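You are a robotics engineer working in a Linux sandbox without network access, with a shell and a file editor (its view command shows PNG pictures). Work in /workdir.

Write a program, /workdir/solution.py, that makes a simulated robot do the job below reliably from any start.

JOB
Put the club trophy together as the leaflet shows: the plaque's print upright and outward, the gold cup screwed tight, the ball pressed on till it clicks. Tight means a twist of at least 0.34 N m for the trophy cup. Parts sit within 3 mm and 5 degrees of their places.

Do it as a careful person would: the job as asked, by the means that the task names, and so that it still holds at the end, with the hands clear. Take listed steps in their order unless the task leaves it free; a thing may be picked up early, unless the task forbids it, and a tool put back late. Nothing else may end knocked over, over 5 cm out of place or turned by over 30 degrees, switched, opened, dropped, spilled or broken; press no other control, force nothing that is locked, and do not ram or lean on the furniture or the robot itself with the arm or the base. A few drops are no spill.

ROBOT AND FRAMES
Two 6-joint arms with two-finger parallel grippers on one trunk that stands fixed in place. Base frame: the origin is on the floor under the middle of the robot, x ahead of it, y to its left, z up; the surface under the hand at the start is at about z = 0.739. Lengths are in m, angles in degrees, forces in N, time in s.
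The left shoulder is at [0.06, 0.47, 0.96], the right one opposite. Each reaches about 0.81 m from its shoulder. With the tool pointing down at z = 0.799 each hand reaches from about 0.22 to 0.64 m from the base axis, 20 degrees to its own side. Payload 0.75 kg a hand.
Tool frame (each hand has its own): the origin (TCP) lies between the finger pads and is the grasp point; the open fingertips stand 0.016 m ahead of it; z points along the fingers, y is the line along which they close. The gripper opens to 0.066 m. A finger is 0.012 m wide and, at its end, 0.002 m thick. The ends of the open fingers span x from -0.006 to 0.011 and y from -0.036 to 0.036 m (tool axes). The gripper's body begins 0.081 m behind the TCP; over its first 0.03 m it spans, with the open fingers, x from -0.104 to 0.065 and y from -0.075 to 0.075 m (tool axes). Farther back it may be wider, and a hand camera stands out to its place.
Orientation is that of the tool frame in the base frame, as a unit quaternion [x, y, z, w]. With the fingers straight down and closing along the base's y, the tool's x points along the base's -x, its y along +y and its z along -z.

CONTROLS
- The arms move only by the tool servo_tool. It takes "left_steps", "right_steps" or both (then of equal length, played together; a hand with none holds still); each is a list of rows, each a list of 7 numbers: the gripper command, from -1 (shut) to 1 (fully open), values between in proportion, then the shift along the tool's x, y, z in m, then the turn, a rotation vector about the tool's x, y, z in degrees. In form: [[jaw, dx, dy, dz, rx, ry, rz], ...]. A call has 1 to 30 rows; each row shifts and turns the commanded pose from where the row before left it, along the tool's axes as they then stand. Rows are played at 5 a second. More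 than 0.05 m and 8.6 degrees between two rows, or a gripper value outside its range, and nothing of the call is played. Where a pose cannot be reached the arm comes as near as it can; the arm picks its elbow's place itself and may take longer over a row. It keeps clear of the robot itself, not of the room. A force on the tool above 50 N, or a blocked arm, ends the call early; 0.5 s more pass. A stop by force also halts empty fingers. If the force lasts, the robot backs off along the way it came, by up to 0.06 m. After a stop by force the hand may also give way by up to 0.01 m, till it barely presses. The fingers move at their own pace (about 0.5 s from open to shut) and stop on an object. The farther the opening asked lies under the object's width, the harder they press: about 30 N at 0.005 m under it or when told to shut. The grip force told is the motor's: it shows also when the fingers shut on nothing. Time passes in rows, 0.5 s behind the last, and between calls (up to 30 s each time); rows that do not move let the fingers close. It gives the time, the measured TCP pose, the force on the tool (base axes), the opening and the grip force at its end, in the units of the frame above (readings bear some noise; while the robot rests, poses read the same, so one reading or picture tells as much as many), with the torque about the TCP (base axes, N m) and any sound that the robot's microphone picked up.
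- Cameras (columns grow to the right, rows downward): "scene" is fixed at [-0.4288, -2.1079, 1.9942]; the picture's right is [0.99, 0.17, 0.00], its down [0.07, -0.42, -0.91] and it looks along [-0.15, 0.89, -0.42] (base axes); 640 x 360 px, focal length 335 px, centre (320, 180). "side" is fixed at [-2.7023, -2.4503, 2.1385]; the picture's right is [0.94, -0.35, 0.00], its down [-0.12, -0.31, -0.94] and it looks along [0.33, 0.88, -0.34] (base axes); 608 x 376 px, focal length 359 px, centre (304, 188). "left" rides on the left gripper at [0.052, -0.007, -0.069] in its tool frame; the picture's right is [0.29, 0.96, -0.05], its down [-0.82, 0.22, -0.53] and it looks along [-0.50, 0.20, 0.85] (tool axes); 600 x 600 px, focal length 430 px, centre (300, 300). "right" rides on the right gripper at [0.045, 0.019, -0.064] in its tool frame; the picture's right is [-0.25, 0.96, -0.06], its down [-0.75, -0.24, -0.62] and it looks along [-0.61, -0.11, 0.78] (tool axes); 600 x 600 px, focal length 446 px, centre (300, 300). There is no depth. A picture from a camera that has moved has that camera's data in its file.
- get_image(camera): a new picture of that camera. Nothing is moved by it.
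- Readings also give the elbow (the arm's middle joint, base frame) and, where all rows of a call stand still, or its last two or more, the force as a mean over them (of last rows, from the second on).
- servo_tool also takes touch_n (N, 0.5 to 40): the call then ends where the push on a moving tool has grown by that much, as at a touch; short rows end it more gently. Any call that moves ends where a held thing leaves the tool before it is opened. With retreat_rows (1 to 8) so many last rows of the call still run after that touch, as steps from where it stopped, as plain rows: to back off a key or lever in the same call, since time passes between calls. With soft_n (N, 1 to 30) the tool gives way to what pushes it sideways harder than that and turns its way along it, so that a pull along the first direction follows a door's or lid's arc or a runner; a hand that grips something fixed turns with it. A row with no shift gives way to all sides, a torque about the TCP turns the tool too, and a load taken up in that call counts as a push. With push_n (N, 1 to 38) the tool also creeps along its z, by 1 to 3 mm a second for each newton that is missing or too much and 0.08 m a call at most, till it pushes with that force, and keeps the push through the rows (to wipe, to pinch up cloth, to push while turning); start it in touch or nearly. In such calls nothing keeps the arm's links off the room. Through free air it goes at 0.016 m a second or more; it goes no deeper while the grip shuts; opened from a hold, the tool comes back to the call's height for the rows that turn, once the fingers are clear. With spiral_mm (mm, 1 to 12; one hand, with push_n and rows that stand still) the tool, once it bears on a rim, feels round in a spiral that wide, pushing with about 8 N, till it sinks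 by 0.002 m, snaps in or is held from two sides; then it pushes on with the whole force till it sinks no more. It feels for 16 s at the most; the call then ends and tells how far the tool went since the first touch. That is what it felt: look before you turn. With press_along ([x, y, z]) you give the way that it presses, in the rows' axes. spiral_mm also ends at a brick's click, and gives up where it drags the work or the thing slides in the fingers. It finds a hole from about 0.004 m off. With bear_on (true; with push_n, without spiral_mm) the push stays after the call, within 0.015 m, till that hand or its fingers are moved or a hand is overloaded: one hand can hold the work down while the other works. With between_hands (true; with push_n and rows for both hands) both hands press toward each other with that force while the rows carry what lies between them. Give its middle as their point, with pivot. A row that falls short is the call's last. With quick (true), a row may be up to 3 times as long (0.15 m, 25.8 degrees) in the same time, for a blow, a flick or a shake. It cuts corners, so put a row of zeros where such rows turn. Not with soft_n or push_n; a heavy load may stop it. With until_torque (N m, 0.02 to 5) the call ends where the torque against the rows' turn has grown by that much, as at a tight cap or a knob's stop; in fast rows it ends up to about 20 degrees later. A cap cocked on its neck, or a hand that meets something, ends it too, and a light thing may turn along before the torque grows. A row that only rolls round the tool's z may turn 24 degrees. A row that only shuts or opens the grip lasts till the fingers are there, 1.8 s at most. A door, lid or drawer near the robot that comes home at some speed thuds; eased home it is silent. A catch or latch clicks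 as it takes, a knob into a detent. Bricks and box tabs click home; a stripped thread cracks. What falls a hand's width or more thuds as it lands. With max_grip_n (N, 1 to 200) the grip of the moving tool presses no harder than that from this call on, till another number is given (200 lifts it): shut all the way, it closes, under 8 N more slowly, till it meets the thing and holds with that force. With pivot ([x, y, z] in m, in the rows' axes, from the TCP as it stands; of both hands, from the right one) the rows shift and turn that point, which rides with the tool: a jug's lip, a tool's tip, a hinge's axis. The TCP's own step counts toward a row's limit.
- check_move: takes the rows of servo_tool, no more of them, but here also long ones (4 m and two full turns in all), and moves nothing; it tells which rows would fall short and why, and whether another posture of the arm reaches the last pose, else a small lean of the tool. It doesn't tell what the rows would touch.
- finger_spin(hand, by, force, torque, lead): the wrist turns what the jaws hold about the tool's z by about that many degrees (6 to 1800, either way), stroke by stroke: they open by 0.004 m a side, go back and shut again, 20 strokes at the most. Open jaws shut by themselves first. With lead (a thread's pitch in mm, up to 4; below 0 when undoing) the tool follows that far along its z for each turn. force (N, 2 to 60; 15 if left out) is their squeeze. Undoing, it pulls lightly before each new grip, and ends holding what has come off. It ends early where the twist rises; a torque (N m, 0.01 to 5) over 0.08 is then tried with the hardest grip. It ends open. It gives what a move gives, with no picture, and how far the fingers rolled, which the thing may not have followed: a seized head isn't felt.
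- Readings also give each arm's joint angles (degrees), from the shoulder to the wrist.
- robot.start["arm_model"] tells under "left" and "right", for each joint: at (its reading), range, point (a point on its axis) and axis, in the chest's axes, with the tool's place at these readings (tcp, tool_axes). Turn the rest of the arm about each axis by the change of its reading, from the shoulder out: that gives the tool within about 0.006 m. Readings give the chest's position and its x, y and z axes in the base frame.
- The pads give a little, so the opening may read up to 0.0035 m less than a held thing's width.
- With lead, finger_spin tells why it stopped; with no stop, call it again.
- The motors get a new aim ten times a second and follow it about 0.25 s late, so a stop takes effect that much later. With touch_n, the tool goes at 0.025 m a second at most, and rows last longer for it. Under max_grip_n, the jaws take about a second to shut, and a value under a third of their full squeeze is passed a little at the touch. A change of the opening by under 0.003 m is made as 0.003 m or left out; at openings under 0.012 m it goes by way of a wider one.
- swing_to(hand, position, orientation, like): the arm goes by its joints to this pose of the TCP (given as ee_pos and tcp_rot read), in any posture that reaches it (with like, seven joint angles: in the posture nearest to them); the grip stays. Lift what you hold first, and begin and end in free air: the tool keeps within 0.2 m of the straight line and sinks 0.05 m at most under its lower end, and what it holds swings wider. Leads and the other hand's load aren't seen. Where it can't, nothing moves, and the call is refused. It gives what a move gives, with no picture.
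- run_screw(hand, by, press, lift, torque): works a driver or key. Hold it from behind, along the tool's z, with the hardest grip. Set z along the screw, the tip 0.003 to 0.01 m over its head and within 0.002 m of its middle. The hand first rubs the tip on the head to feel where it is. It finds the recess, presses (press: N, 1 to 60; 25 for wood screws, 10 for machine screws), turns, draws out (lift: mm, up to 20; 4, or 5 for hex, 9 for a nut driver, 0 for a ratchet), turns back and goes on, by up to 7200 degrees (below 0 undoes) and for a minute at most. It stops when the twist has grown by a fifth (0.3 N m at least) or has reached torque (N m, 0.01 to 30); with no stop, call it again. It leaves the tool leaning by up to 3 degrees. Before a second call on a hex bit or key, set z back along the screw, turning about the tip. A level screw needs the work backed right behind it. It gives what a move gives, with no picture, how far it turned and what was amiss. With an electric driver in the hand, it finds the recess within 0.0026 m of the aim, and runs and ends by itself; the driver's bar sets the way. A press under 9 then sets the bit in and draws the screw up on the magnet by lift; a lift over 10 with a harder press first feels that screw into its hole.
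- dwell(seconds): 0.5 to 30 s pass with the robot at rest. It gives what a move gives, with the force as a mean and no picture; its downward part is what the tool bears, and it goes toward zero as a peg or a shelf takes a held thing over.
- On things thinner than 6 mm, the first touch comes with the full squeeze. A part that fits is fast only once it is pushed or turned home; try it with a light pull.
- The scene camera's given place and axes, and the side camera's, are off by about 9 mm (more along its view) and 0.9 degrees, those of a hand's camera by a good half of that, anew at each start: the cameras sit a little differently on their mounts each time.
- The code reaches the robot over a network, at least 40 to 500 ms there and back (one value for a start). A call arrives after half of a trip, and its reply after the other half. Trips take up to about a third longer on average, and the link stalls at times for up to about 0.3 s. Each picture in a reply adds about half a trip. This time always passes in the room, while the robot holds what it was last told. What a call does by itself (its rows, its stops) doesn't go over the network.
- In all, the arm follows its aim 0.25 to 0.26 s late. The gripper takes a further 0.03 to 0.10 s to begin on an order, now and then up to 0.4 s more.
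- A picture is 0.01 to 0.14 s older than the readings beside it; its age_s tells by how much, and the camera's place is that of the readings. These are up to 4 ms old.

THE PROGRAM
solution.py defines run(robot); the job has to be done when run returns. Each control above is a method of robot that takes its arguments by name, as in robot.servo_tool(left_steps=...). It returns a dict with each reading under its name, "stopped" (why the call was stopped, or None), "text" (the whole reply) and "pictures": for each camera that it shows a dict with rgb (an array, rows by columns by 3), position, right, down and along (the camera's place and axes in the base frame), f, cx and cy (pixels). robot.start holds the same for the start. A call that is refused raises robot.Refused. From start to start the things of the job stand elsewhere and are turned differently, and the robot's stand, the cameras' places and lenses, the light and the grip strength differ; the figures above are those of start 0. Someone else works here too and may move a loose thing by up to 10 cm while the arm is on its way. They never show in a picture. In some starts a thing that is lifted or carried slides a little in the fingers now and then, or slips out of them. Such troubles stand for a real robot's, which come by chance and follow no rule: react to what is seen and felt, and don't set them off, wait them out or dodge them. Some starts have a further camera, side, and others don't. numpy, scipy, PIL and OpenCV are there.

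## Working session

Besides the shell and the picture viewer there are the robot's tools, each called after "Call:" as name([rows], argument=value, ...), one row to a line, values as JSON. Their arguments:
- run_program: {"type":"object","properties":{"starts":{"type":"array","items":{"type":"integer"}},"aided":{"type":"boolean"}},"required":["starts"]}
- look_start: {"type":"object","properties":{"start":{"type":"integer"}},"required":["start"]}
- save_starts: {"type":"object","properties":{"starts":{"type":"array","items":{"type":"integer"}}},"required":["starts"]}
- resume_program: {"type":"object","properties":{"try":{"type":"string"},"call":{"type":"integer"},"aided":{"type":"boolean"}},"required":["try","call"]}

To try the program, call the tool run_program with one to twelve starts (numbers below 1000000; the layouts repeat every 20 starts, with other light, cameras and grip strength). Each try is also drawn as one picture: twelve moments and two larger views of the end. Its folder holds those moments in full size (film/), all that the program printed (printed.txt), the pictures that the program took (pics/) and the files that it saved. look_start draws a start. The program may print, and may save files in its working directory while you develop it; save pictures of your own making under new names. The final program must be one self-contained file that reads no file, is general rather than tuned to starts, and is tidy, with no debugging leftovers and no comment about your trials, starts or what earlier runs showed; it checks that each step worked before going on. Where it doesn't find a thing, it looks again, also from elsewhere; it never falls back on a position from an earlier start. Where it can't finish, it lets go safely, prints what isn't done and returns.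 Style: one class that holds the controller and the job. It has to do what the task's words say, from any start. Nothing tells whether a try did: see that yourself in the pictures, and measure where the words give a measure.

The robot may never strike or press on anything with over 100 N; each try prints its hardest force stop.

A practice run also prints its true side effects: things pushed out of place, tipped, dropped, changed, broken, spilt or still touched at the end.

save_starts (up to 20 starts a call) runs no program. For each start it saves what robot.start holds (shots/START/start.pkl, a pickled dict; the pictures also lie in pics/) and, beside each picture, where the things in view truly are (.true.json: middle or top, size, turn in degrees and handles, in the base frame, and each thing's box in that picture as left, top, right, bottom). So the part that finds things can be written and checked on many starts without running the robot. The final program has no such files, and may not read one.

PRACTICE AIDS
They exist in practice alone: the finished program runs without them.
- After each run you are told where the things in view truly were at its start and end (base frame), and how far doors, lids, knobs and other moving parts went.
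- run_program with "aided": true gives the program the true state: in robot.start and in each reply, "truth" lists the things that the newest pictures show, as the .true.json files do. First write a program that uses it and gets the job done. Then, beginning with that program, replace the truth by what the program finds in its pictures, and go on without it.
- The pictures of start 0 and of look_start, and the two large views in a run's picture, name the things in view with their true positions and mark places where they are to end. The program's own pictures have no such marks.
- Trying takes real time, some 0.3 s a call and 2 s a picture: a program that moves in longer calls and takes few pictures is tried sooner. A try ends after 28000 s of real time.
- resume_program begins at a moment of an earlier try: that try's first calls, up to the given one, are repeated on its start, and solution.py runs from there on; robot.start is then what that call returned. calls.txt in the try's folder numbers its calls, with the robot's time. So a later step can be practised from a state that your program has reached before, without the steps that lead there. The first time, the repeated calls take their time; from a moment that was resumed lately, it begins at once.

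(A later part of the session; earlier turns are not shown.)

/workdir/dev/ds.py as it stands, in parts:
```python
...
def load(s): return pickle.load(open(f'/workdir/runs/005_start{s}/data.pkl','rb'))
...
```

View /tmp/a.png

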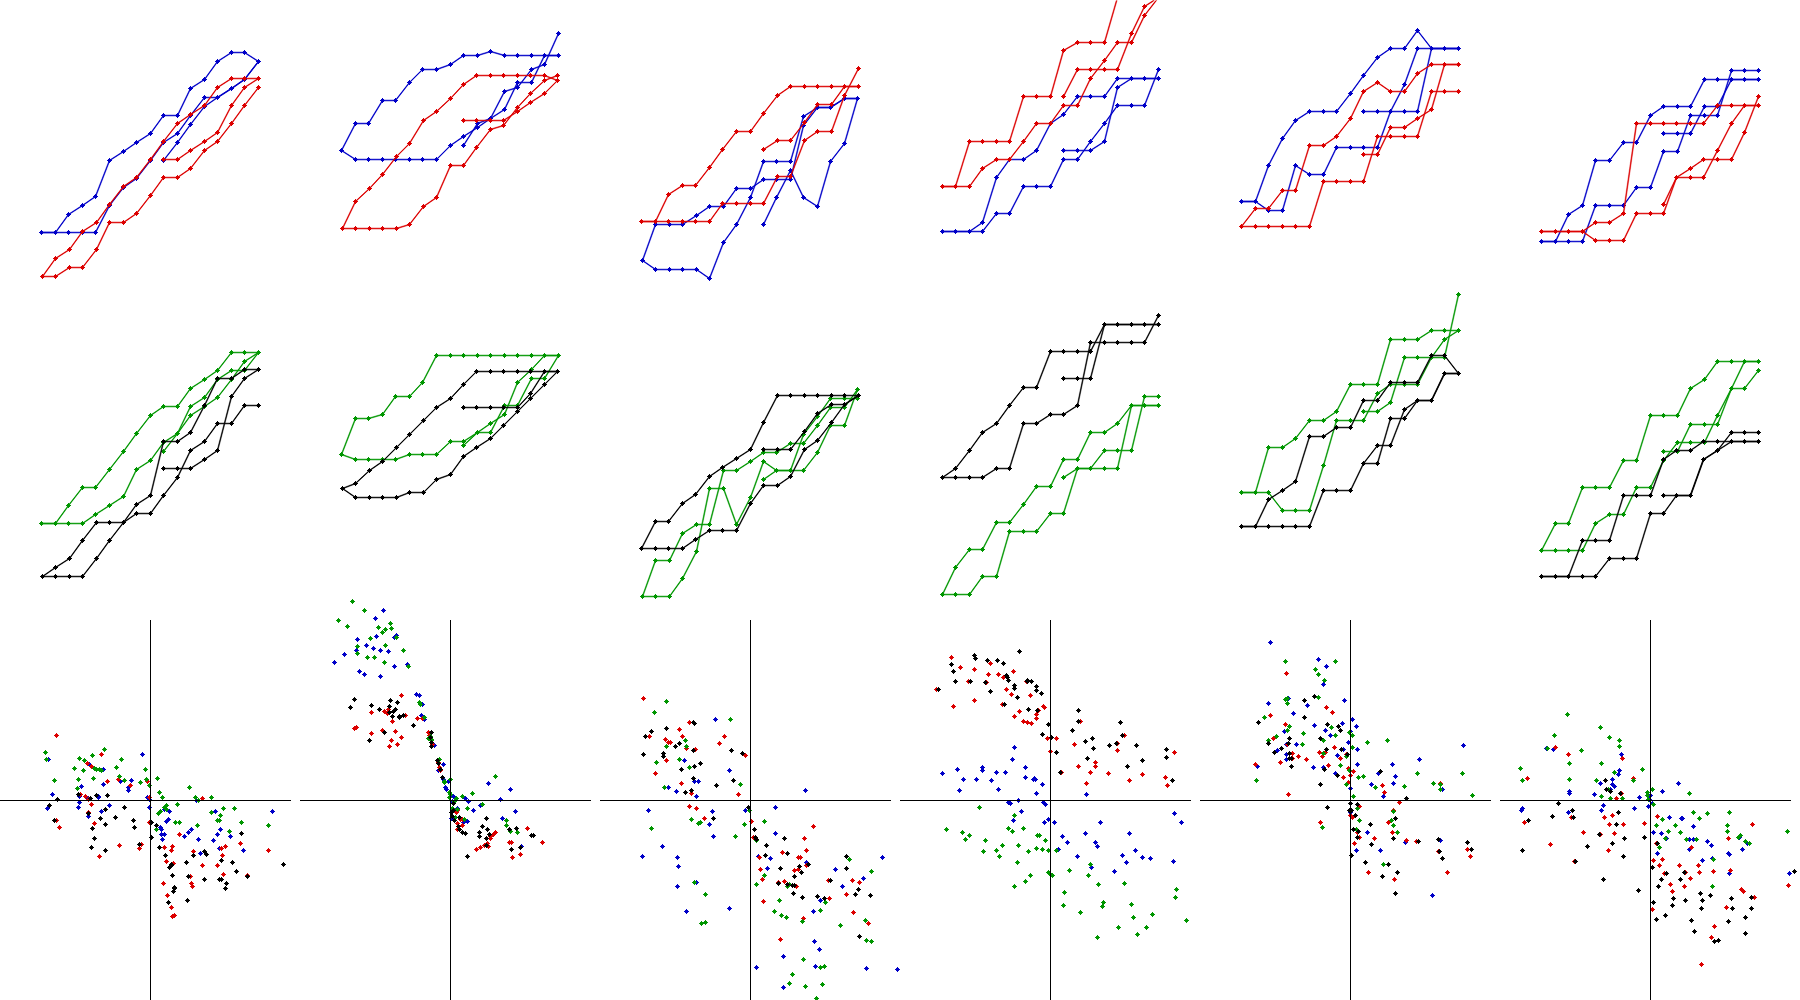

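```bash
cd /workdir; cat > /tmp/p.py <<'EOF'
import sys;sys.path.insert(0,'/workdir/dev')
from kin import *
import pickle,cv2
np.set_printoptions(precision=1,suppress=True,linewidth=200)
L=pickle.load(open(f'runs/008_start0/log.pkl','rb'));h='left'
im=np.full((900,1800,3),255,np.uint8)
c=np.degrees([l[1][h] for l in L]);m=np.array([l[2][h+'_joint angles'] for l in L])[:,J]
for j in range(6):
    for a,col in ((c,(0,0,255)),(m,(0,0,0))):
        cv2.polylines(im,[np.c_[np.arange(241)*7.4,75+150*j-(a[1:242,j]-c[1,j])*(25 if j==1 else 50)].astype(np.int32)],False,col,1,cv2.LINE_AA)
cv2.imwrite('/tmp/a.png',im)
for i in list(range(66,82,1)): print(L[i][0],(np.array(L[i][2][h+'_ee_pos'])-L[i-1][2][h+'_ee_pos'])*1000,m[i]-m[i-1],L[i][2][h+'_contact_force'])
EOF
python3 /tmp/p.py| sed 's/  */ /g'
```

```text
1 [ 0.1 -0.3 -0.4] [ 0. -0.2 0.4 0. -0.6 0. ] [1.8, -6.8, -0.1]
1 [-0.1 0.2 0. ] [0. 0. 0. 0. 0.1 0. ] [4.2, -9.1, 2.2]
1 [-0.1 0.5 0.5] [ 0. 0. -0.1 0. 0.3 0. ] [-2.4, 3.8, -3.7]
1 [ 0.6 -0.1 1.9] [ 0. 0. -0.3 0. 0.2 0. ] [-3.4, 5.2, -2.3]
1 [ 0.3 -0.7 1. ] [ 0. 0. -0.3 0. -0.1 0. ] [1.4, -4.1, 1.1]
1 [ 0. 0.5 -1.6] [-0.1 0. 0.4 0.2 -0.1 0. ] [2.8, -4.3, 2.7]
1 [ 0.2 0.2 -0.8] [ 0. 0. 0.1 -0.2 -0.1 0. ] [0.4, -1.9, 1.4]
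1 [ 0.1 -0.1 -2.2] [0. 0.3 0. 0. 0. 0. ] [-2.6, 6.7, -1.6]
1 [ 0. -0.1 -2.2] [0. 0.2 0. 0.1 0. 0. ] [-4.0, 6.4, -2.8]
1 [-0.3 -0.1 -1.9] [0. 0.2 0. 0. 0. 0. ] [-1.7, 4.6, -1.0]
1 [-0.1 0. -1.5] [0. 0.2 0. 0. 0. 0. ] [-1.0, 1.4, 0.0]
1 [-0.1 0.5 -5.5] [ 0. 0.6 -0.1 0. 0.4 0. ] [-3.3, 9.2, -2.8]
1 [ 0. 0. -0.5] [0. 0.1 0. 0. 0. 0. ] [-2.6, 4.5, 0.0]
1 [ 0.3 -1.1 -4. ] [ 0.1 0.4 -0.1 0. -0.2 0. ] [-3.3, 5.8, -2.0]
1 [ 0.1 -0.1 -0.4] [ 0. 0.1 0.1 0. -0.1 0. ] [0.1, -0.6, 2.6]
1 [ 0. 0.5 -6.1] [ 0. 0.7 -0.1 0. 0.2 0. ] [-3.2, 6.4, -0.6]
```

View /tmp/a.png

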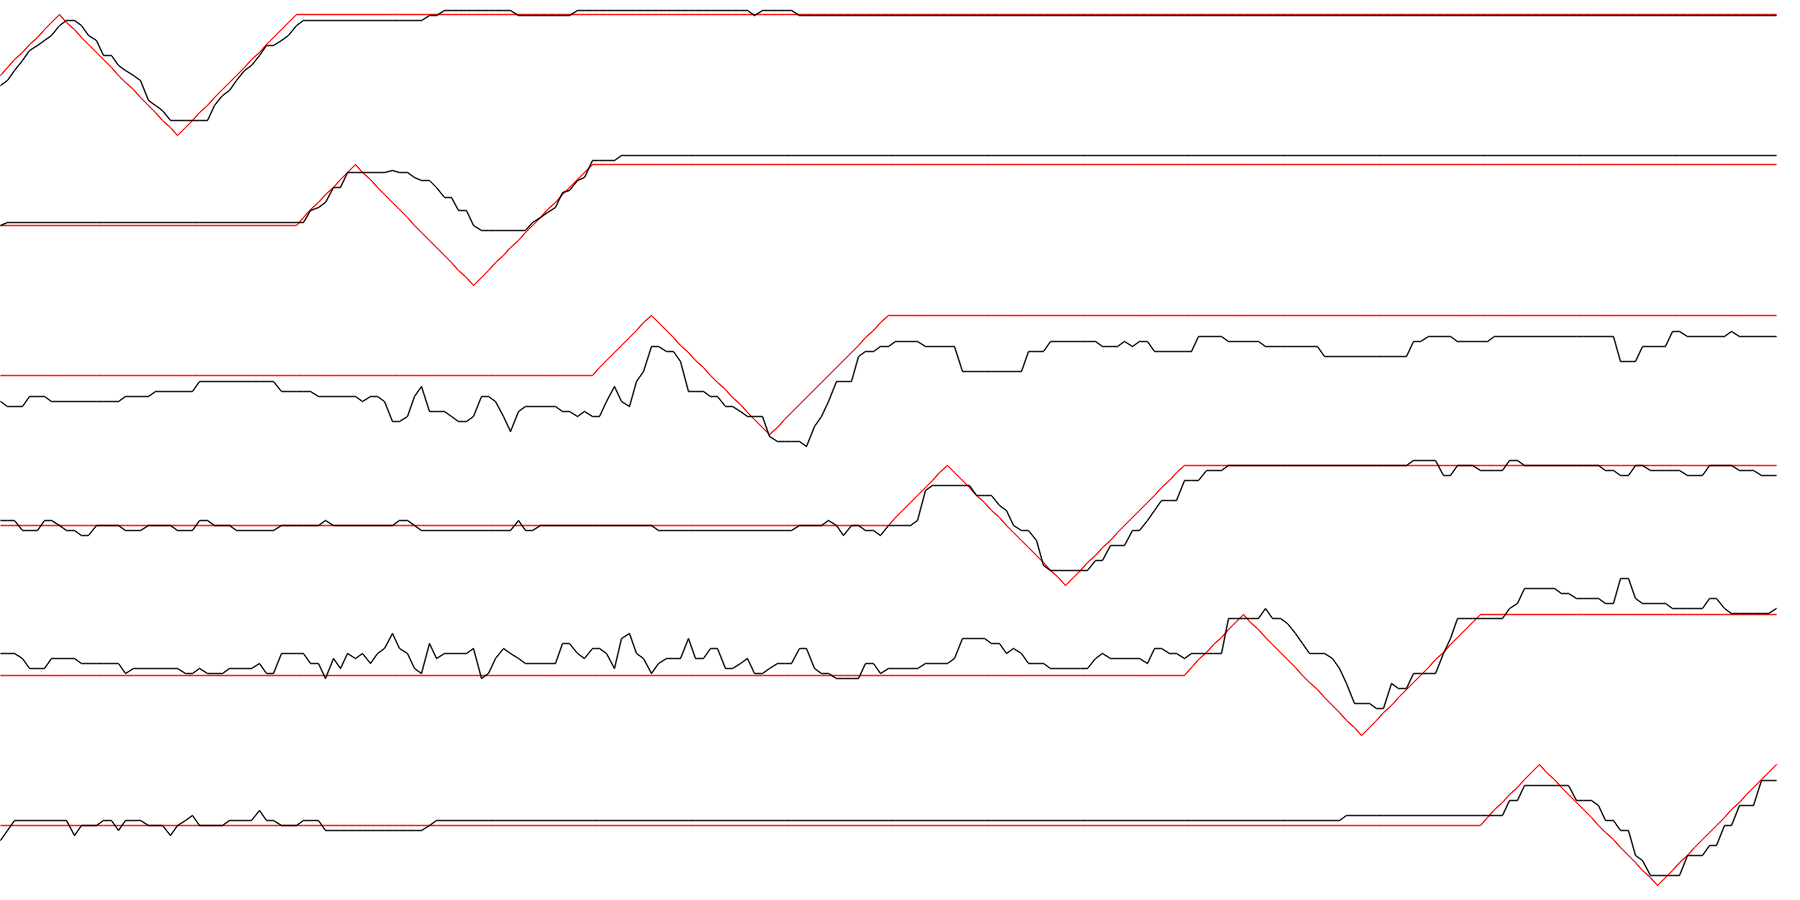

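```bash
cd /workdir && ls -la . src dev && cat src/a_geom.py src/b_shapes.py
```

```text
.:
total 40
drwxr-xr-x  8 agent agent 4096 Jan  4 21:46 .
drwxr-xr-x 22 root  root  4096 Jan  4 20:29 ..
drwxr-xr-x  2 agent agent 4096 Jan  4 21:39 dev
drwxr-xr-x  2 agent agent 4096 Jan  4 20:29 pics
drwxr-xr-x 18 agent agent 4096 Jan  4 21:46 runs
drwxr-xr-x 42 agent agent 4096 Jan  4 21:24 shots
-rw-r--r--  1 agent agent 3240 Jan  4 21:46 solution.py
drwxr-xr-x  2 agent agent 4096 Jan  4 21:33 src
drwxr-xr-x  3 agent agent 4096 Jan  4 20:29 start0

dev:
total 44
drwxr-xr-x 2 agent agent 4096 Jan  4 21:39 .
drwxr-xr-x 8 agent agent 4096 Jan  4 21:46 ..
-rw-r--r-- 1 agent agent 1366 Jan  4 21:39 armerr.py
-rw-r--r-- 1 agent agent 3861 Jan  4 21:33 calib.py
-rw-r--r-- 1 agent agent 1281 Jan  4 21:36 calib_f.py
-rw-r--r-- 1 agent agent  589 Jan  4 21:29 ds.py
-rw-r--r-- 1 agent agent 2154 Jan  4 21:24 kin.py
-rw-r--r-- 1 agent agent  521 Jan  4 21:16 mont.py
-rw-r--r-- 1 agent agent 2402 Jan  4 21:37 params.json
-rw-r--r-- 1 agent agent 5488 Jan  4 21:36 pm.py

src:
total 32
drwxr-xr-x 2 agent agent  4096 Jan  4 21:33 .
drwxr-xr-x 8 agent agent  4096 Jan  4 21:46 ..
-rw-r--r-- 1 agent agent  1682 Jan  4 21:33 a_geom.py
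-rw-r--r-- 1 agent agent  6993 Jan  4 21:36 b_shapes.py
-rw-r--r-- 1 agent agent 11253 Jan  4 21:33 d_vision.py
import itertools
from types import SimpleNamespace as Record

import cv2
import numpy as np
from scipy.spatial import ConvexHull
from scipy.spatial.transform import Rotation

MM = 1e-3
DEG = np.pi / 180
EX, EY, EZ = np.eye(3)


# ---------------------------------------------------------------- poses

def pose(R=np.eye(3), p=(0, 0, 0)):
    T = np.eye(4)
    T[:3, :3], T[:3, 3] = R, p
    return T


def shift(x=0.0, y=0.0, z=0.0):
    return pose(p=(x, y, z))


def inv(T):
    return pose(T[:3, :3].T, -T[:3, :3].T @ T[:3, 3])


def apply(T, points):
    return np.asarray(points) @ T[:3, :3].T + T[:3, 3]


def unit(v):
    return v / (np.linalg.norm(v, axis=-1, keepdims=True) + 1e-12)


def rot_x(a):
    c, s = np.cos(a), np.sin(a)
    return np.array([[1, 0, 0], [0, c, -s], [0, s, c]])


def rot_y(a):
    c, s = np.cos(a), np.sin(a)
    return np.array([[c, 0, s], [0, 1, 0], [-s, 0, c]])


def rot_z(a):
    c, s = np.cos(a), np.sin(a)
    return np.array([[c, -s, 0], [s, c, 0], [0, 0, 1]])


def rot(vector):
    return cv2.Rodrigues(np.asarray(vector, float))[0]


def rot_between(a, b):
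    """The smallest rotation that takes the unit vector a to b."""
    axis = np.cross(a, b)
    return rot(unit(axis) * np.arctan2(np.linalg.norm(axis), a @ b))


def angle(a, b):
    return np.arccos(np.clip(unit(a) @ unit(b), -1, 1))


def nudged(T, step):
    """T shifted by step[:3] and turned about its own origin by step[3:], in its parent's axes."""
    return pose(rot(step[3:]) @ T[:3, :3], T[:3, 3] + step[:3])


def offset(A, B):
    """The step that nudges B to A."""
    return np.r_[A[:3, 3] - B[:3, 3], Rotation.from_matrix(A[:3, :3] @ B[:3, :3].T).as_rotvec()]
# ---------------------------------------------------------------- shapes
# A shape is a list of convex pieces, given in mm. Each piece has samples of its sharp edges
# (point, tangent, two face normals, length, weight), samples of its round walls from which the
# outline follows, spots of known colour, and the corners of its hull.

def line(a, b, n1, n2, weight=1.0):
    a, b = np.array(a, float), np.array(b, float)
    length = np.linalg.norm(b - a)
    n = int(length / 1.13) + 1
    points = a + (np.arange(n)[:, None] + 0.5) / n * (b - a)
    return np.c_[points, np.tile(np.r_[unit(b - a), n1, n2, length / n, weight], (n, 1))]


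def block(corners, weight=1.0, foot=1.0, spots=(), lines=()):
    """A six-faced solid; corners[i][j][k] lies on the low or high side in x, y and z."""
    c = np.array(corners, float)
    middle = c.mean((0, 1, 2))

    def normal(axis, side):
        f = np.take(c, side, axis)
        n = unit(np.cross(f[1, 1] - f[0, 0], f[1, 0] - f[0, 1]))
        return n * np.sign(n @ (f.mean((0, 1)) - middle))

    edges = list(lines)
    for along, i, j in itertools.product(range(3), (0, 1), (0, 1)):
        u, v = [a for a in range(3) if a != along]
        a, b = np.moveaxis(c, along, 0)[:, i, j]
        edges.append(line(a, b, normal(u, i), normal(v, j), weight * (foot if (v, j) == (2, 0) else 1)))
    return Record(edges=np.vstack(edges), walls=np.zeros((0, 11)), spots=list(spots), hull=c.reshape(8, 3))


def box(xs, ys, zs, **options):
    return block([[[(x, y, z) for z in zs] for y in ys] for x in xs], **options)


def lathe(profile, rings=(), holes=(), spots=(), frame=np.eye(4), weight=1.0):
    """A turned solid. profile: (r, z) from the foot up; rings: (index, weight) of its visible circles;
    holes: (r, z, normal r, normal z) of circles at a bore; spots: (colour, r, z, normal r, normal z)."""
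    p = np.array(profile, float)
    R = frame[:3, :3]
    run = np.diff(p, axis=0)
    normals = np.vstack([(0, -1), unit(run[:, ::-1] * (1, -1)), (0, 1)])

    def around(r, z, n):
        a = np.arange(n) * 2 * np.pi / n
        return np.c_[r * np.cos(a), r * np.sin(a), np.full(n, z)]

    def circle(r, z, n1, n2, w):
        n = 16 * int(r / 3.07 + 2)
        return np.c_[apply(frame, around(r, z, n)), np.cross(EZ, around(1, 0, n)) @ R.T, around(*n1, n) @ R.T,
                     around(*n2, n) @ R.T, np.tile((2 * np.pi * r / n, w), (n, 1))]

    edges = [np.zeros((0, 14))] + [circle(*p[i], normals[i], normals[i + 1], w) for i, w in rings]
    edges += [circle(r, z, (nr, nz), (nr, nz), 1) for r, z, nr, nz in holes]
    walls = []
    for start, step, normal in zip(p, run, normals[1:]):
        length = np.linalg.norm(step)
        n = int(length / 0.83) + 1
        for r, z in start + (np.arange(n)[:, None] + 0.5) / n * step:
            walls.append(np.r_[apply(frame, (0, 0, z)), R[:, 2], r, normal, length / n, weight])
    marks = [(colour, point, normal) for colour, r, z, nr, nz in spots
             for point, normal in zip(apply(frame, around(r, z, 7)), around(nr, nz, 7) @ R.T)]
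    hull = apply(frame, np.vstack([around(r, z, 12) for r, z in p]))
    return Record(edges=np.vstack(edges), walls=np.array(walls), spots=marks, hull=hull)


def directions(n):
    """n directions spread evenly over the sphere."""
    z = 1 - (2 * np.arange(n) + 1) / n
    a = np.arange(n) * np.pi * (3 - 5 ** 0.5)
    return np.c_[np.sqrt(1 - z * z) * np.cos(a), np.sqrt(1 - z * z) * np.sin(a), z]


def globe(radius, colour):
    return Record(edges=np.zeros((0, 14)), walls=np.zeros((0, 11)), hull=radius * directions(60),
                  spots=[(colour, radius * d, d) for d in directions(24)])


def shape(pieces, sphere=0.0, crease=0.6):
    edges, walls = np.vstack([p.edges for p in pieces]), np.vstack([p.walls for p in pieces])
    edges[:, [0, 1, 2, 12]] *= MM
    walls[:, [0, 1, 2, 6, 9]] *= MM
    spots = [(i, *spot) for i, p in enumerate(pieces) for spot in p.spots]
    corners = np.vstack([p.hull for p in pieces]) * MM
    return Record(
        edges=edges, walls=walls, sphere=sphere * MM, crease=crease, corners=corners, middle=(corners.min(0) + corners.max(0)) / 2,
        edge_piece=np.repeat(range(len(pieces)), [len(p.edges) for p in pieces]),
        wall_piece=np.repeat(range(len(pieces)), [len(p.walls) for p in pieces]),
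        spot_piece=np.array([s[0] for s in spots], int), spot_colour=np.array([COLOURS.index(s[1]) for s in spots], int),
        spots=np.array([s[2] for s in spots]).reshape(-1, 3) * MM,
        spot_normals=np.array([s[3] for s in spots]).reshape(-1, 3),
        hulls=[p.hull * MM for p in pieces],
        planes=[np.unique(ConvexHull(p.hull * MM).equations.round(6), axis=0) for p in pieces])


COLOURS = ("red", "blue", "gold", "mirror", "dark", "pale", "wood", "stone")


def outline(form, eye):
    """All candidate outline samples of a shape seen from eye: points, tangents, lengths, weights, pieces.
    The weight of a sample that faces away is zero."""
    e, w = form.edges, form.walls
    sight = unit(eye - e[:, :3])
    f1, f2 = (sight * e[:, 6:9]).sum(1), (sight * e[:, 9:12]).sum(1)
    crease = np.where(np.minimum(f1, f2) > 0, form.crease, 1.0)
    parts = [(e[:, :3], e[:, 3:6], e[:, 12], e[:, 13] * crease * (np.maximum(f1, f2) > 0.03), form.edge_piece)]
    axis, r, nr, nz = w[:, 3:6], w[:, 6:7], w[:, 7:8], w[:, 8:9]
    height = ((eye - w[:, :3]) * axis).sum(1, keepdims=True)
    out = eye - w[:, :3] - height * axis
    cos = (nr * r - nz * height) / (nr * np.linalg.norm(out, axis=1, keepdims=True) + 1e-9)
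    sin = np.sqrt(np.clip(1 - cos * cos, 0, 1))
    for side in (-1, 1):
        radial = cos * unit(out) + side * sin * np.cross(axis, unit(out))
        parts.append((w[:, :3] + r * radial, nr * axis - nz * radial, w[:, 9] / np.maximum(sin[:, 0], 0.3),
                      w[:, 10] * (sin[:, 0] > 0.1), form.wall_piece))
    if form.sphere:
        a, k = np.arange(160) * np.pi / 80, form.sphere / np.linalg.norm(eye)
        radial = np.c_[np.cos(a), np.sin(a), 0 * a] @ rot_between(EZ, unit(eye)).T
        parts.append((form.sphere * (k * unit(eye) + np.sqrt(max(1 - k * k, 0)) * radial), np.cross(unit(eye), radial),
                      np.full(160, form.sphere * np.pi / 80), np.ones(160), np.zeros(160, int)))
    return [np.concatenate(column) for column in zip(*parts)]


def hidden(form, eye, points, own=None, margin=-0.3 * MM):
    """Which points the shape, grown by margin, hides from eye. A point's own piece does not count."""
    result = np.zeros(len(points), bool)
    rays = points - eye
    for i, planes in enumerate(form.planes):
        start = planes[:, :3] @ eye + planes[:, 3] - margin
        rate = rays @ planes[:, :3].T + 1e-12
        cross = -start / rate
        enter = np.where(rate < 0, cross, 0).max(1)
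        leave = np.where(rate > 0, cross, 1).min(1)
        hit = np.maximum(enter, 0) < np.minimum(leave, 1)
        result |= hit if own is None else hit & (own != i)
    return result
```

```bash
cd /workdir && cat src/d_vision.py && cat dev/kin.py
```

```text
# ---------------------------------------------------------------- fitting shapes to pictures
# Here a pose T takes a shape, at its nominal size, into the camera's frame.

BINS = 8


def ramp(x, zero, one):
    return np.clip((x - zero) / (one - zero), 0, 1)


def prepare(picture):
    """A picture with its gradients and half-size maps: one for each edge direction and each colour."""
    rgb = picture["rgb"].astype(np.float32)
    small = cv2.resize(cv2.GaussianBlur(rgb, (0, 0), 1.0), None, fx=0.5, fy=0.5, interpolation=cv2.INTER_AREA)
    plain = small[(small.min(2) > 0.6 * small.max(2)) & (small.max(2) > 70)]
    white = np.median(plain, axis=0) if len(plain) > 500 else np.full(3, 150.0)
    opponent = np.array([[0.33, 0.34, 0.33], [0.6, -0.6, 0], [0.35, 0.35, -0.7]], np.float32)
    smooth = cv2.GaussianBlur(rgb ** 0.8 @ opponent.T * np.float32(190 / white.mean() ** 0.8), (0, 0), 0.7)
    gx, gy = (cv2.Scharr(smooth, cv2.CV_32F, *d) / 32 for d in ((1, 0), (0, 1)))
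    xx, yy, xy = (cv2.GaussianBlur((a * b).sum(2), (0, 0), 0.7) for a, b in ((gx, gx), (gy, gy), (gx, gy)))
    strength = np.hypot(xx - yy, 2 * xy) ** 0.5
    heading = np.arctan2(2 * xy, xx - yy)
    grain = max(2.5 * np.median(strength), 1.5)
    response = strength ** 2 / (strength ** 2 + (1.5 * grain) ** 2)
    maps = []
    for k in range(BINS):
        m = cv2.dilate(response * ramp(np.cos(heading - np.float32(2 * np.pi * k / BINS)), 0.55, 0.88), np.ones((3, 3)))
        maps.append(cv2.GaussianBlur(m[::2, ::2], (0, 0), 0.9))
    balanced = (small / white ** 0.7 / white.mean() ** 0.3).astype(np.float32)
    hue, sat, val = cv2.split(cv2.cvtColor(balanced, cv2.COLOR_RGB2HSV))
    around = cv2.medianBlur(np.clip(val * 100, 0, 255).astype(np.uint8), 101) / np.float32(100) + 0.01

    def near(h, full, none):
        return ramp(np.abs((hue - h + 180) % 360 - 180), none, full)

    lit = ramp(val * sat, 0.05, 0.12)
    gold = near(38, 17, 27) * ramp(sat, 0.3, 0.5) * lit
    colours = dict(red=near(0, 10, 18) * ramp(sat, 0.55, 0.75) * lit, blue=near(212, 22, 35) * ramp(sat, 0.2, 0.4) * lit,
                   gold=gold, mirror=np.maximum(gold, near(35, 25, 60) * ramp(small[..., 0], 205, 235) * 0.8),
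                   dark=ramp(val, 0.7, 0.45), pale=ramp(sat, 0.3, 0.2) * ramp(val / around, 0.9, 1.15) * ramp(val, 0.5, 0.7),
                   wood=near(30, 25, 40) * ramp(sat, 0.14, 0.26) * ramp(val, 0.25, 0.45),
                   stone=np.maximum(ramp(val, 0.9, 0.6), 0.5 * ramp(val, 1.15, 1.4)) * ramp(sat * val, 0.3, 0.2))
    return Record(gx=gx, gy=gy, grain=grain, maps=np.array(maps + [colours[c] for c in COLOURS], np.float32),
                  f=picture["f"], centre=np.array([picture["cx"], picture["cy"]]) - 0.5,
                  free=np.ones(rgb.shape[:2], bool), rgb=picture["rgb"])


def project(view, points):
    return points[..., :2] / np.maximum(points[..., 2:], 1e-3) * view.f + view.centre


def in_sight(view, points):
    """Which points of the camera's frame fall on an uncovered part of the picture."""
    rows, columns = view.free.shape
    u, v = np.round(project(view, points)).astype(int).T
    inside = (points[:, 2] > 0.01) & (u > 2) & (v > 2) & (u < columns - 3) & (v < rows - 3)
    return inside & view.free[np.clip(v, 0, rows - 1), np.clip(u, 0, columns - 1)]


def unhidden(view, form, T, points, pieces, screens):
    """Which points of the shape are in plain view; screens lists the (shape, pose) of other things."""
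    seen = in_sight(view, apply(T, points))
    seen[seen] = ~hidden(form, inv(T)[:3, 3], points[seen], pieces[seen])
    for other, place in screens:
        back = inv(place)
        seen[seen] = ~hidden(other, back[:3, 3], apply(back @ T, points[seen]))
    return seen


def trace(view, form, T, screens=(), count=260):
    """About count visible outline samples, spaced evenly in the picture, and the share that is visible."""
    points, tangents, lengths, weights, pieces = outline(form, inv(T)[:3, 3])
    P = apply(T, points)
    span = np.linalg.norm(project(view, P + tangents @ T[:3, :3].T * lengths[:, None]) - project(view, P), axis=1)
    span = np.minimum(span, 12) * (weights > 0) * np.maximum(weights, 1)
    spacing = max(span.sum() / count, 2.0)
    chosen = np.flatnonzero(np.diff(np.r_[0, np.cumsum(span)] // spacing) > 0)
    index = chosen[unhidden(view, form, T, points[chosen], pieces[chosen], screens)]
    return Record(index=index, points=points[index], tangents=tangents[index], weights=np.minimum(weights[index], 1),
                  pieces=pieces[index], spacing=spacing, share=len(index) / max(len(chosen), 1))


def imaged(view, samples, T):
    """The samples' pixels and normals, and how far they move along these as T is nudged."""
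    P = apply(T, samples.points)
    pixels = project(view, P)
    along = unit(project(view, P + samples.tangents @ T[:3, :3].T * 1e-4) - pixels)
    normals = along[:, ::-1] * (1, -1)
    g = np.c_[normals, -(normals * P[:, :2]).sum(1) / P[:, 2]] * view.f / P[:, 2:]
    return pixels, normals, np.c_[g, np.cross(P - T[:3, 3], g)]


def edge_peaks(view, pixels, normals, reach):
    """Distances and strengths (0 to 1) of the picture's edges along each normal."""
    steps = np.arange(-reach - 1, reach + 2, 0.75, dtype=np.float32)
    u, v = (pixels[:, None] + steps[:, None] * normals[:, None]).astype(np.float32).transpose(2, 0, 1)
    gx, gy = (cv2.remap(g, u, v, cv2.INTER_CUBIC) for g in (view.gx, view.gy))
    nx, ny = normals[:, 0, None, None], normals[:, 1, None, None]
    across, along = ((gx * nx + gy * ny) ** 2).sum(2), ((gx * ny - gy * nx) ** 2).sum(2)
    m = np.sqrt(across)
    before, here, after = m[:, :-2], m[:, 1:-1], m[:, 2:]
    peak = (here > before) & (here >= after)
    distance = steps[1:-1] + 0.375 * peak * (before - after) / np.minimum(before - 2 * here + after, -1e-6)
    clean = np.maximum(across - 3 * along, 0)[:, 1:-1]
    return distance, peak * clean / (clean + view.grain ** 2) * (here / (here.max(1, keepdims=True) + 1e-6)) ** 0.3


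def colour_spots(view, form, T, screens=()):
    """Pixels and map numbers of the visible spots of known colour."""
    facing = (unit(inv(T)[:3, 3] - form.spots) * form.spot_normals).sum(1) > 0.25
    facing[facing] = unhidden(view, form, T, form.spots[facing], form.spot_piece[facing], screens)
    return project(view, apply(T, form.spots[facing])), BINS + form.spot_colour[facing]


def colour_match(view, form, T, screens=()):
    """How well each colour that should show does show."""
    pixels, layers = colour_spots(view, form, T, screens)
    u, v = np.round(pixels / 2 - 0.25).astype(int).T
    values = view.maps[layers, v, u]
    return {COLOURS[k - BINS]: float(values[layers == k].mean()) for k in np.unique(layers)}


def refine(view, form, T, prior, precision, screens=(), widths=(4, 2.5, 1.5, 1, 0.8)):
    """Draws the outline onto the picture's edges. Gives None if too little of the shape is in view."""
    for width in widths:
        samples = trace(view, form, T, screens)
        if len(samples.index) < 12:
            return None
        pixels, normals, J = imaged(view, samples, T)
        distance, strength = edge_peaks(view, pixels, normals, 2 * width + 1)
        rows, step, away = np.arange(len(J)), np.zeros(6), offset(T, prior)
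        for _ in range(4):
            miss = distance - (J @ step)[:, None]
            pull = strength / (1 + (miss / width / 1.5) ** 2) ** 2
            best = pull.argmax(1)
            w = samples.weights * pull[rows, best] * min(samples.spacing / 10, 1) / (0.45 * width) ** 2
            information = J.T @ (J * w[:, None])
            gradient = J.T @ (w * distance[rows, best])
            step = np.linalg.solve(information + precision, gradient - precision @ away)
        T = nudged(T, step)
    support = pull[rows, best]
    away = offset(T, prior)
    return Record(pose=T, information=information, gradient=gradient - information @ step, share=samples.share,
                  support=np.average(support, weights=samples.weights), length=samples.weights.sum() * samples.spacing,
                  surprise=away @ precision @ away, colours=colour_match(view, form, T, screens),
                  samples=samples, supports=support, misses=miss[rows, best])


def slide(view, form, T, reach, screens=(), spread=None):
    """Slides the shape's outline and colours over the picture by up to reach pixels.
    Gives the best match and the pose moved there; spread is the covariance of the shift, if known."""
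    samples = trace(view, form, T, screens, 90)
    if len(samples.index) < 8:
        return 0.0, T
    pixels, normals, _ = imaged(view, samples, T)
    layers = np.round(np.arctan2(normals[:, 1], normals[:, 0]) * BINS / np.pi).astype(int) % BINS
    weights = samples.weights / (samples.weights.sum() + 4)
    spots, colours = colour_spots(view, form, T, screens)
    if len(colours):
        kinds, which, counts = np.unique(colours, return_inverse=True, return_counts=True)
        pixels, layers = np.r_[pixels, spots], np.r_[layers, colours]
        weights = np.r_[weights, 0.5 / len(kinds) / counts[which]]
    n = int(reach / 2) + 1
    total = np.zeros((2 * n + 1, 2 * n + 1), np.float32)
    for layer, (u, v), w in zip(layers, np.round(pixels / 2).astype(int), weights.astype(np.float32)):
        top, left = max(n - v, 0), max(n - u, 0)
        patch = view.maps[layer, v - n + top:v + n + 1, u - n + left:u + n + 1]
        total[top:top + patch.shape[0], left:left + patch.shape[1]] += w * patch
    moves = 2 * np.dstack(np.meshgrid(np.arange(-n, n + 1), np.arange(-n, n + 1))).reshape(-1, 2)
    total = total.ravel()
    if spread is not None:
        total = total - 0.006 * (moves @ np.linalg.inv(spread) * moves).sum(1)
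    middle = apply(T, form.middle)
    return total.max(), shift(*moves[total.argmax()] * middle[2] / view.f) @ T


def merit(fit):
    colour = np.mean(list(fit.colours.values())) if fit.colours else 0.6
    return (fit.support + 0.4 * colour) * fit.length / (fit.length + 15) - 0.004 * fit.surprise


def locate(view, form, prior, covariance, screens=(), tries=24):
    """The best fit of a shape that is expected at prior, as far from it as the covariance allows."""
    covariance = covariance + np.diag([1e-9] * 3 + [1e-7] * 3)
    middle = apply(prior, form.middle)
    if middle[2] < 0.03:
        return None
    g = np.c_[np.eye(2), -middle[:2] / middle[2]] * view.f / middle[2]
    J = np.c_[g, np.cross(middle - prior[:3, 3], g)]
    spread = J @ covariance @ J.T + 4 * np.eye(2)
    reach = min(3.2 * np.sqrt(spread.diagonal().max()), 130)
    gain = covariance @ J.T @ np.linalg.inv(spread)
    steps = np.random.default_rng(0).standard_normal((tries, 6)) @ np.linalg.cholesky(covariance).T
    steps[0] = 0
    steps -= steps @ J.T @ gain.T
    starts = sorted((slide(view, form, nudged(prior, s), reach, screens, spread) for s in steps), key=lambda s: -s[0])
    precision = np.linalg.inv(covariance)
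    fits = [refine(view, form, T, prior, precision, screens) for T in [prior] + [T for _, T in starts[:1 + tries // 6]]]
    fits = [f for f in fits if f]
    if not fits:
        return None
    return refine(view, form, max(fits, key=merit).pose, prior, precision, screens, (1.2, 0.8, 0.8))
import numpy as np
from scipy.spatial.transform import Rotation as Rot
def pose(R=np.eye(3),p=(0,0,0)):
    T=np.eye(4);T[:3,:3]=R;T[:3,3]=p;return T
def rot(v): return Rot.from_rotvec(v).as_matrix()
def inv(T): return pose(T[:3,:3].T,-T[:3,:3].T@T[:3,3])
J=[0,1,3,4,5,6]
def fk_model(m,q,chest):
    T=np.eye(4)
    for j in J:
        R=rot(np.array(m['axis'][j])/np.linalg.norm(m['axis'][j])*np.radians(q[j]-m['at'][j]));p=np.array(m['point'][j])
        T=T@pose(R,p-R@p)
    T=T@pose(np.array(m['tool_axes']).T,m['tcp']);T[:3,3]+=chest
    return T
def tool(r,h): return pose(Rot.from_quat(r[h+'_tcp_rot']).as_matrix(),r[h+'_ee_pos'])
def cam(P): return pose(Rot.from_matrix(np.c_[P['right'],P['down'],P['along']]).as_matrix(),P['position'])
def diff(A,B):
    return np.r_[(A[:3,3]-B[:3,3])*1000,np.degrees(Rot.from_matrix(A[:3,:3]@B[:3,:3].T).as_rotvec())]
def Rz(a): c,s=np.cos(a),np.sin(a); return np.array([[c,-s,0],[s,c,0],[0,0,1.]])
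def Ry(a): c,s=np.cos(a),np.sin(a); return np.array([[c,0,s],[0,1.,0],[-s,0,c]])
def Rx(a): c,s=np.cos(a),np.sin(a); return np.array([[1.,0,0],[0,c,-s],[0,s,c]])
SG={'left':-1,'right':1}
def sh(h): return np.array([0.06,-0.47*SG[h],0.96])
LO=np.radians([-175,-104,2,-175,-105,-175]);HI=np.radians([175,70,178,175,126,175])
def fk(h,q):
    s=SG[h];A=Rz(s*q[0])@Ry(q[1]);B=A@Ry(q[2]);R=B@Rz(s*q[3])@Ry(q[4])@Rz(s*q[5])
    return pose(R,sh(h)+A@[0.06,0,0.3]+0.3*B[:,2]+0.1998*R[:,2])
def ik(h,T):
    s=SG[h];w=T[:3,3]-0.1998*T[:3,2]-sh(h);hd=np.arctan2(w[1],w[0]);r=np.hypot(w[0],w[1]);d=np.hypot(r,w[2])
    L1=np.hypot(.06,.3);L2=.3;o=np.arctan2(.06,.3)
    c=(d*d-L1*L1-L2*L2)/(2*L1*L2)
    if abs(c)>1: return None
    e=np.arccos(c);q1=np.arctan2(r,w[2])-np.arctan2(L2*np.sin(e),L1+L2*c)-o;q2=e+o
    W=(Rz(hd)@Ry(q1+q2)).T@T[:3,:3]
    q=np.array([s*hd,q1,q2,s*np.arctan2(W[1,2],W[0,2]),np.arccos(np.clip(W[2,2],-1,1)),s*np.arctan2(W[2,1],-W[2,0])])
    return q if (q>LO).all() and (q<HI).all() else None
def rows(Ts,T0,jaw):
    out=[]
    for T in Ts:
        D=inv(T0)@T;T0=T
        out.append([jaw,*map(float,D[:3,3]),*map(float,np.degrees(Rot.from_matrix(D[:3,:3]).as_rotvec()))])
    return out
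```

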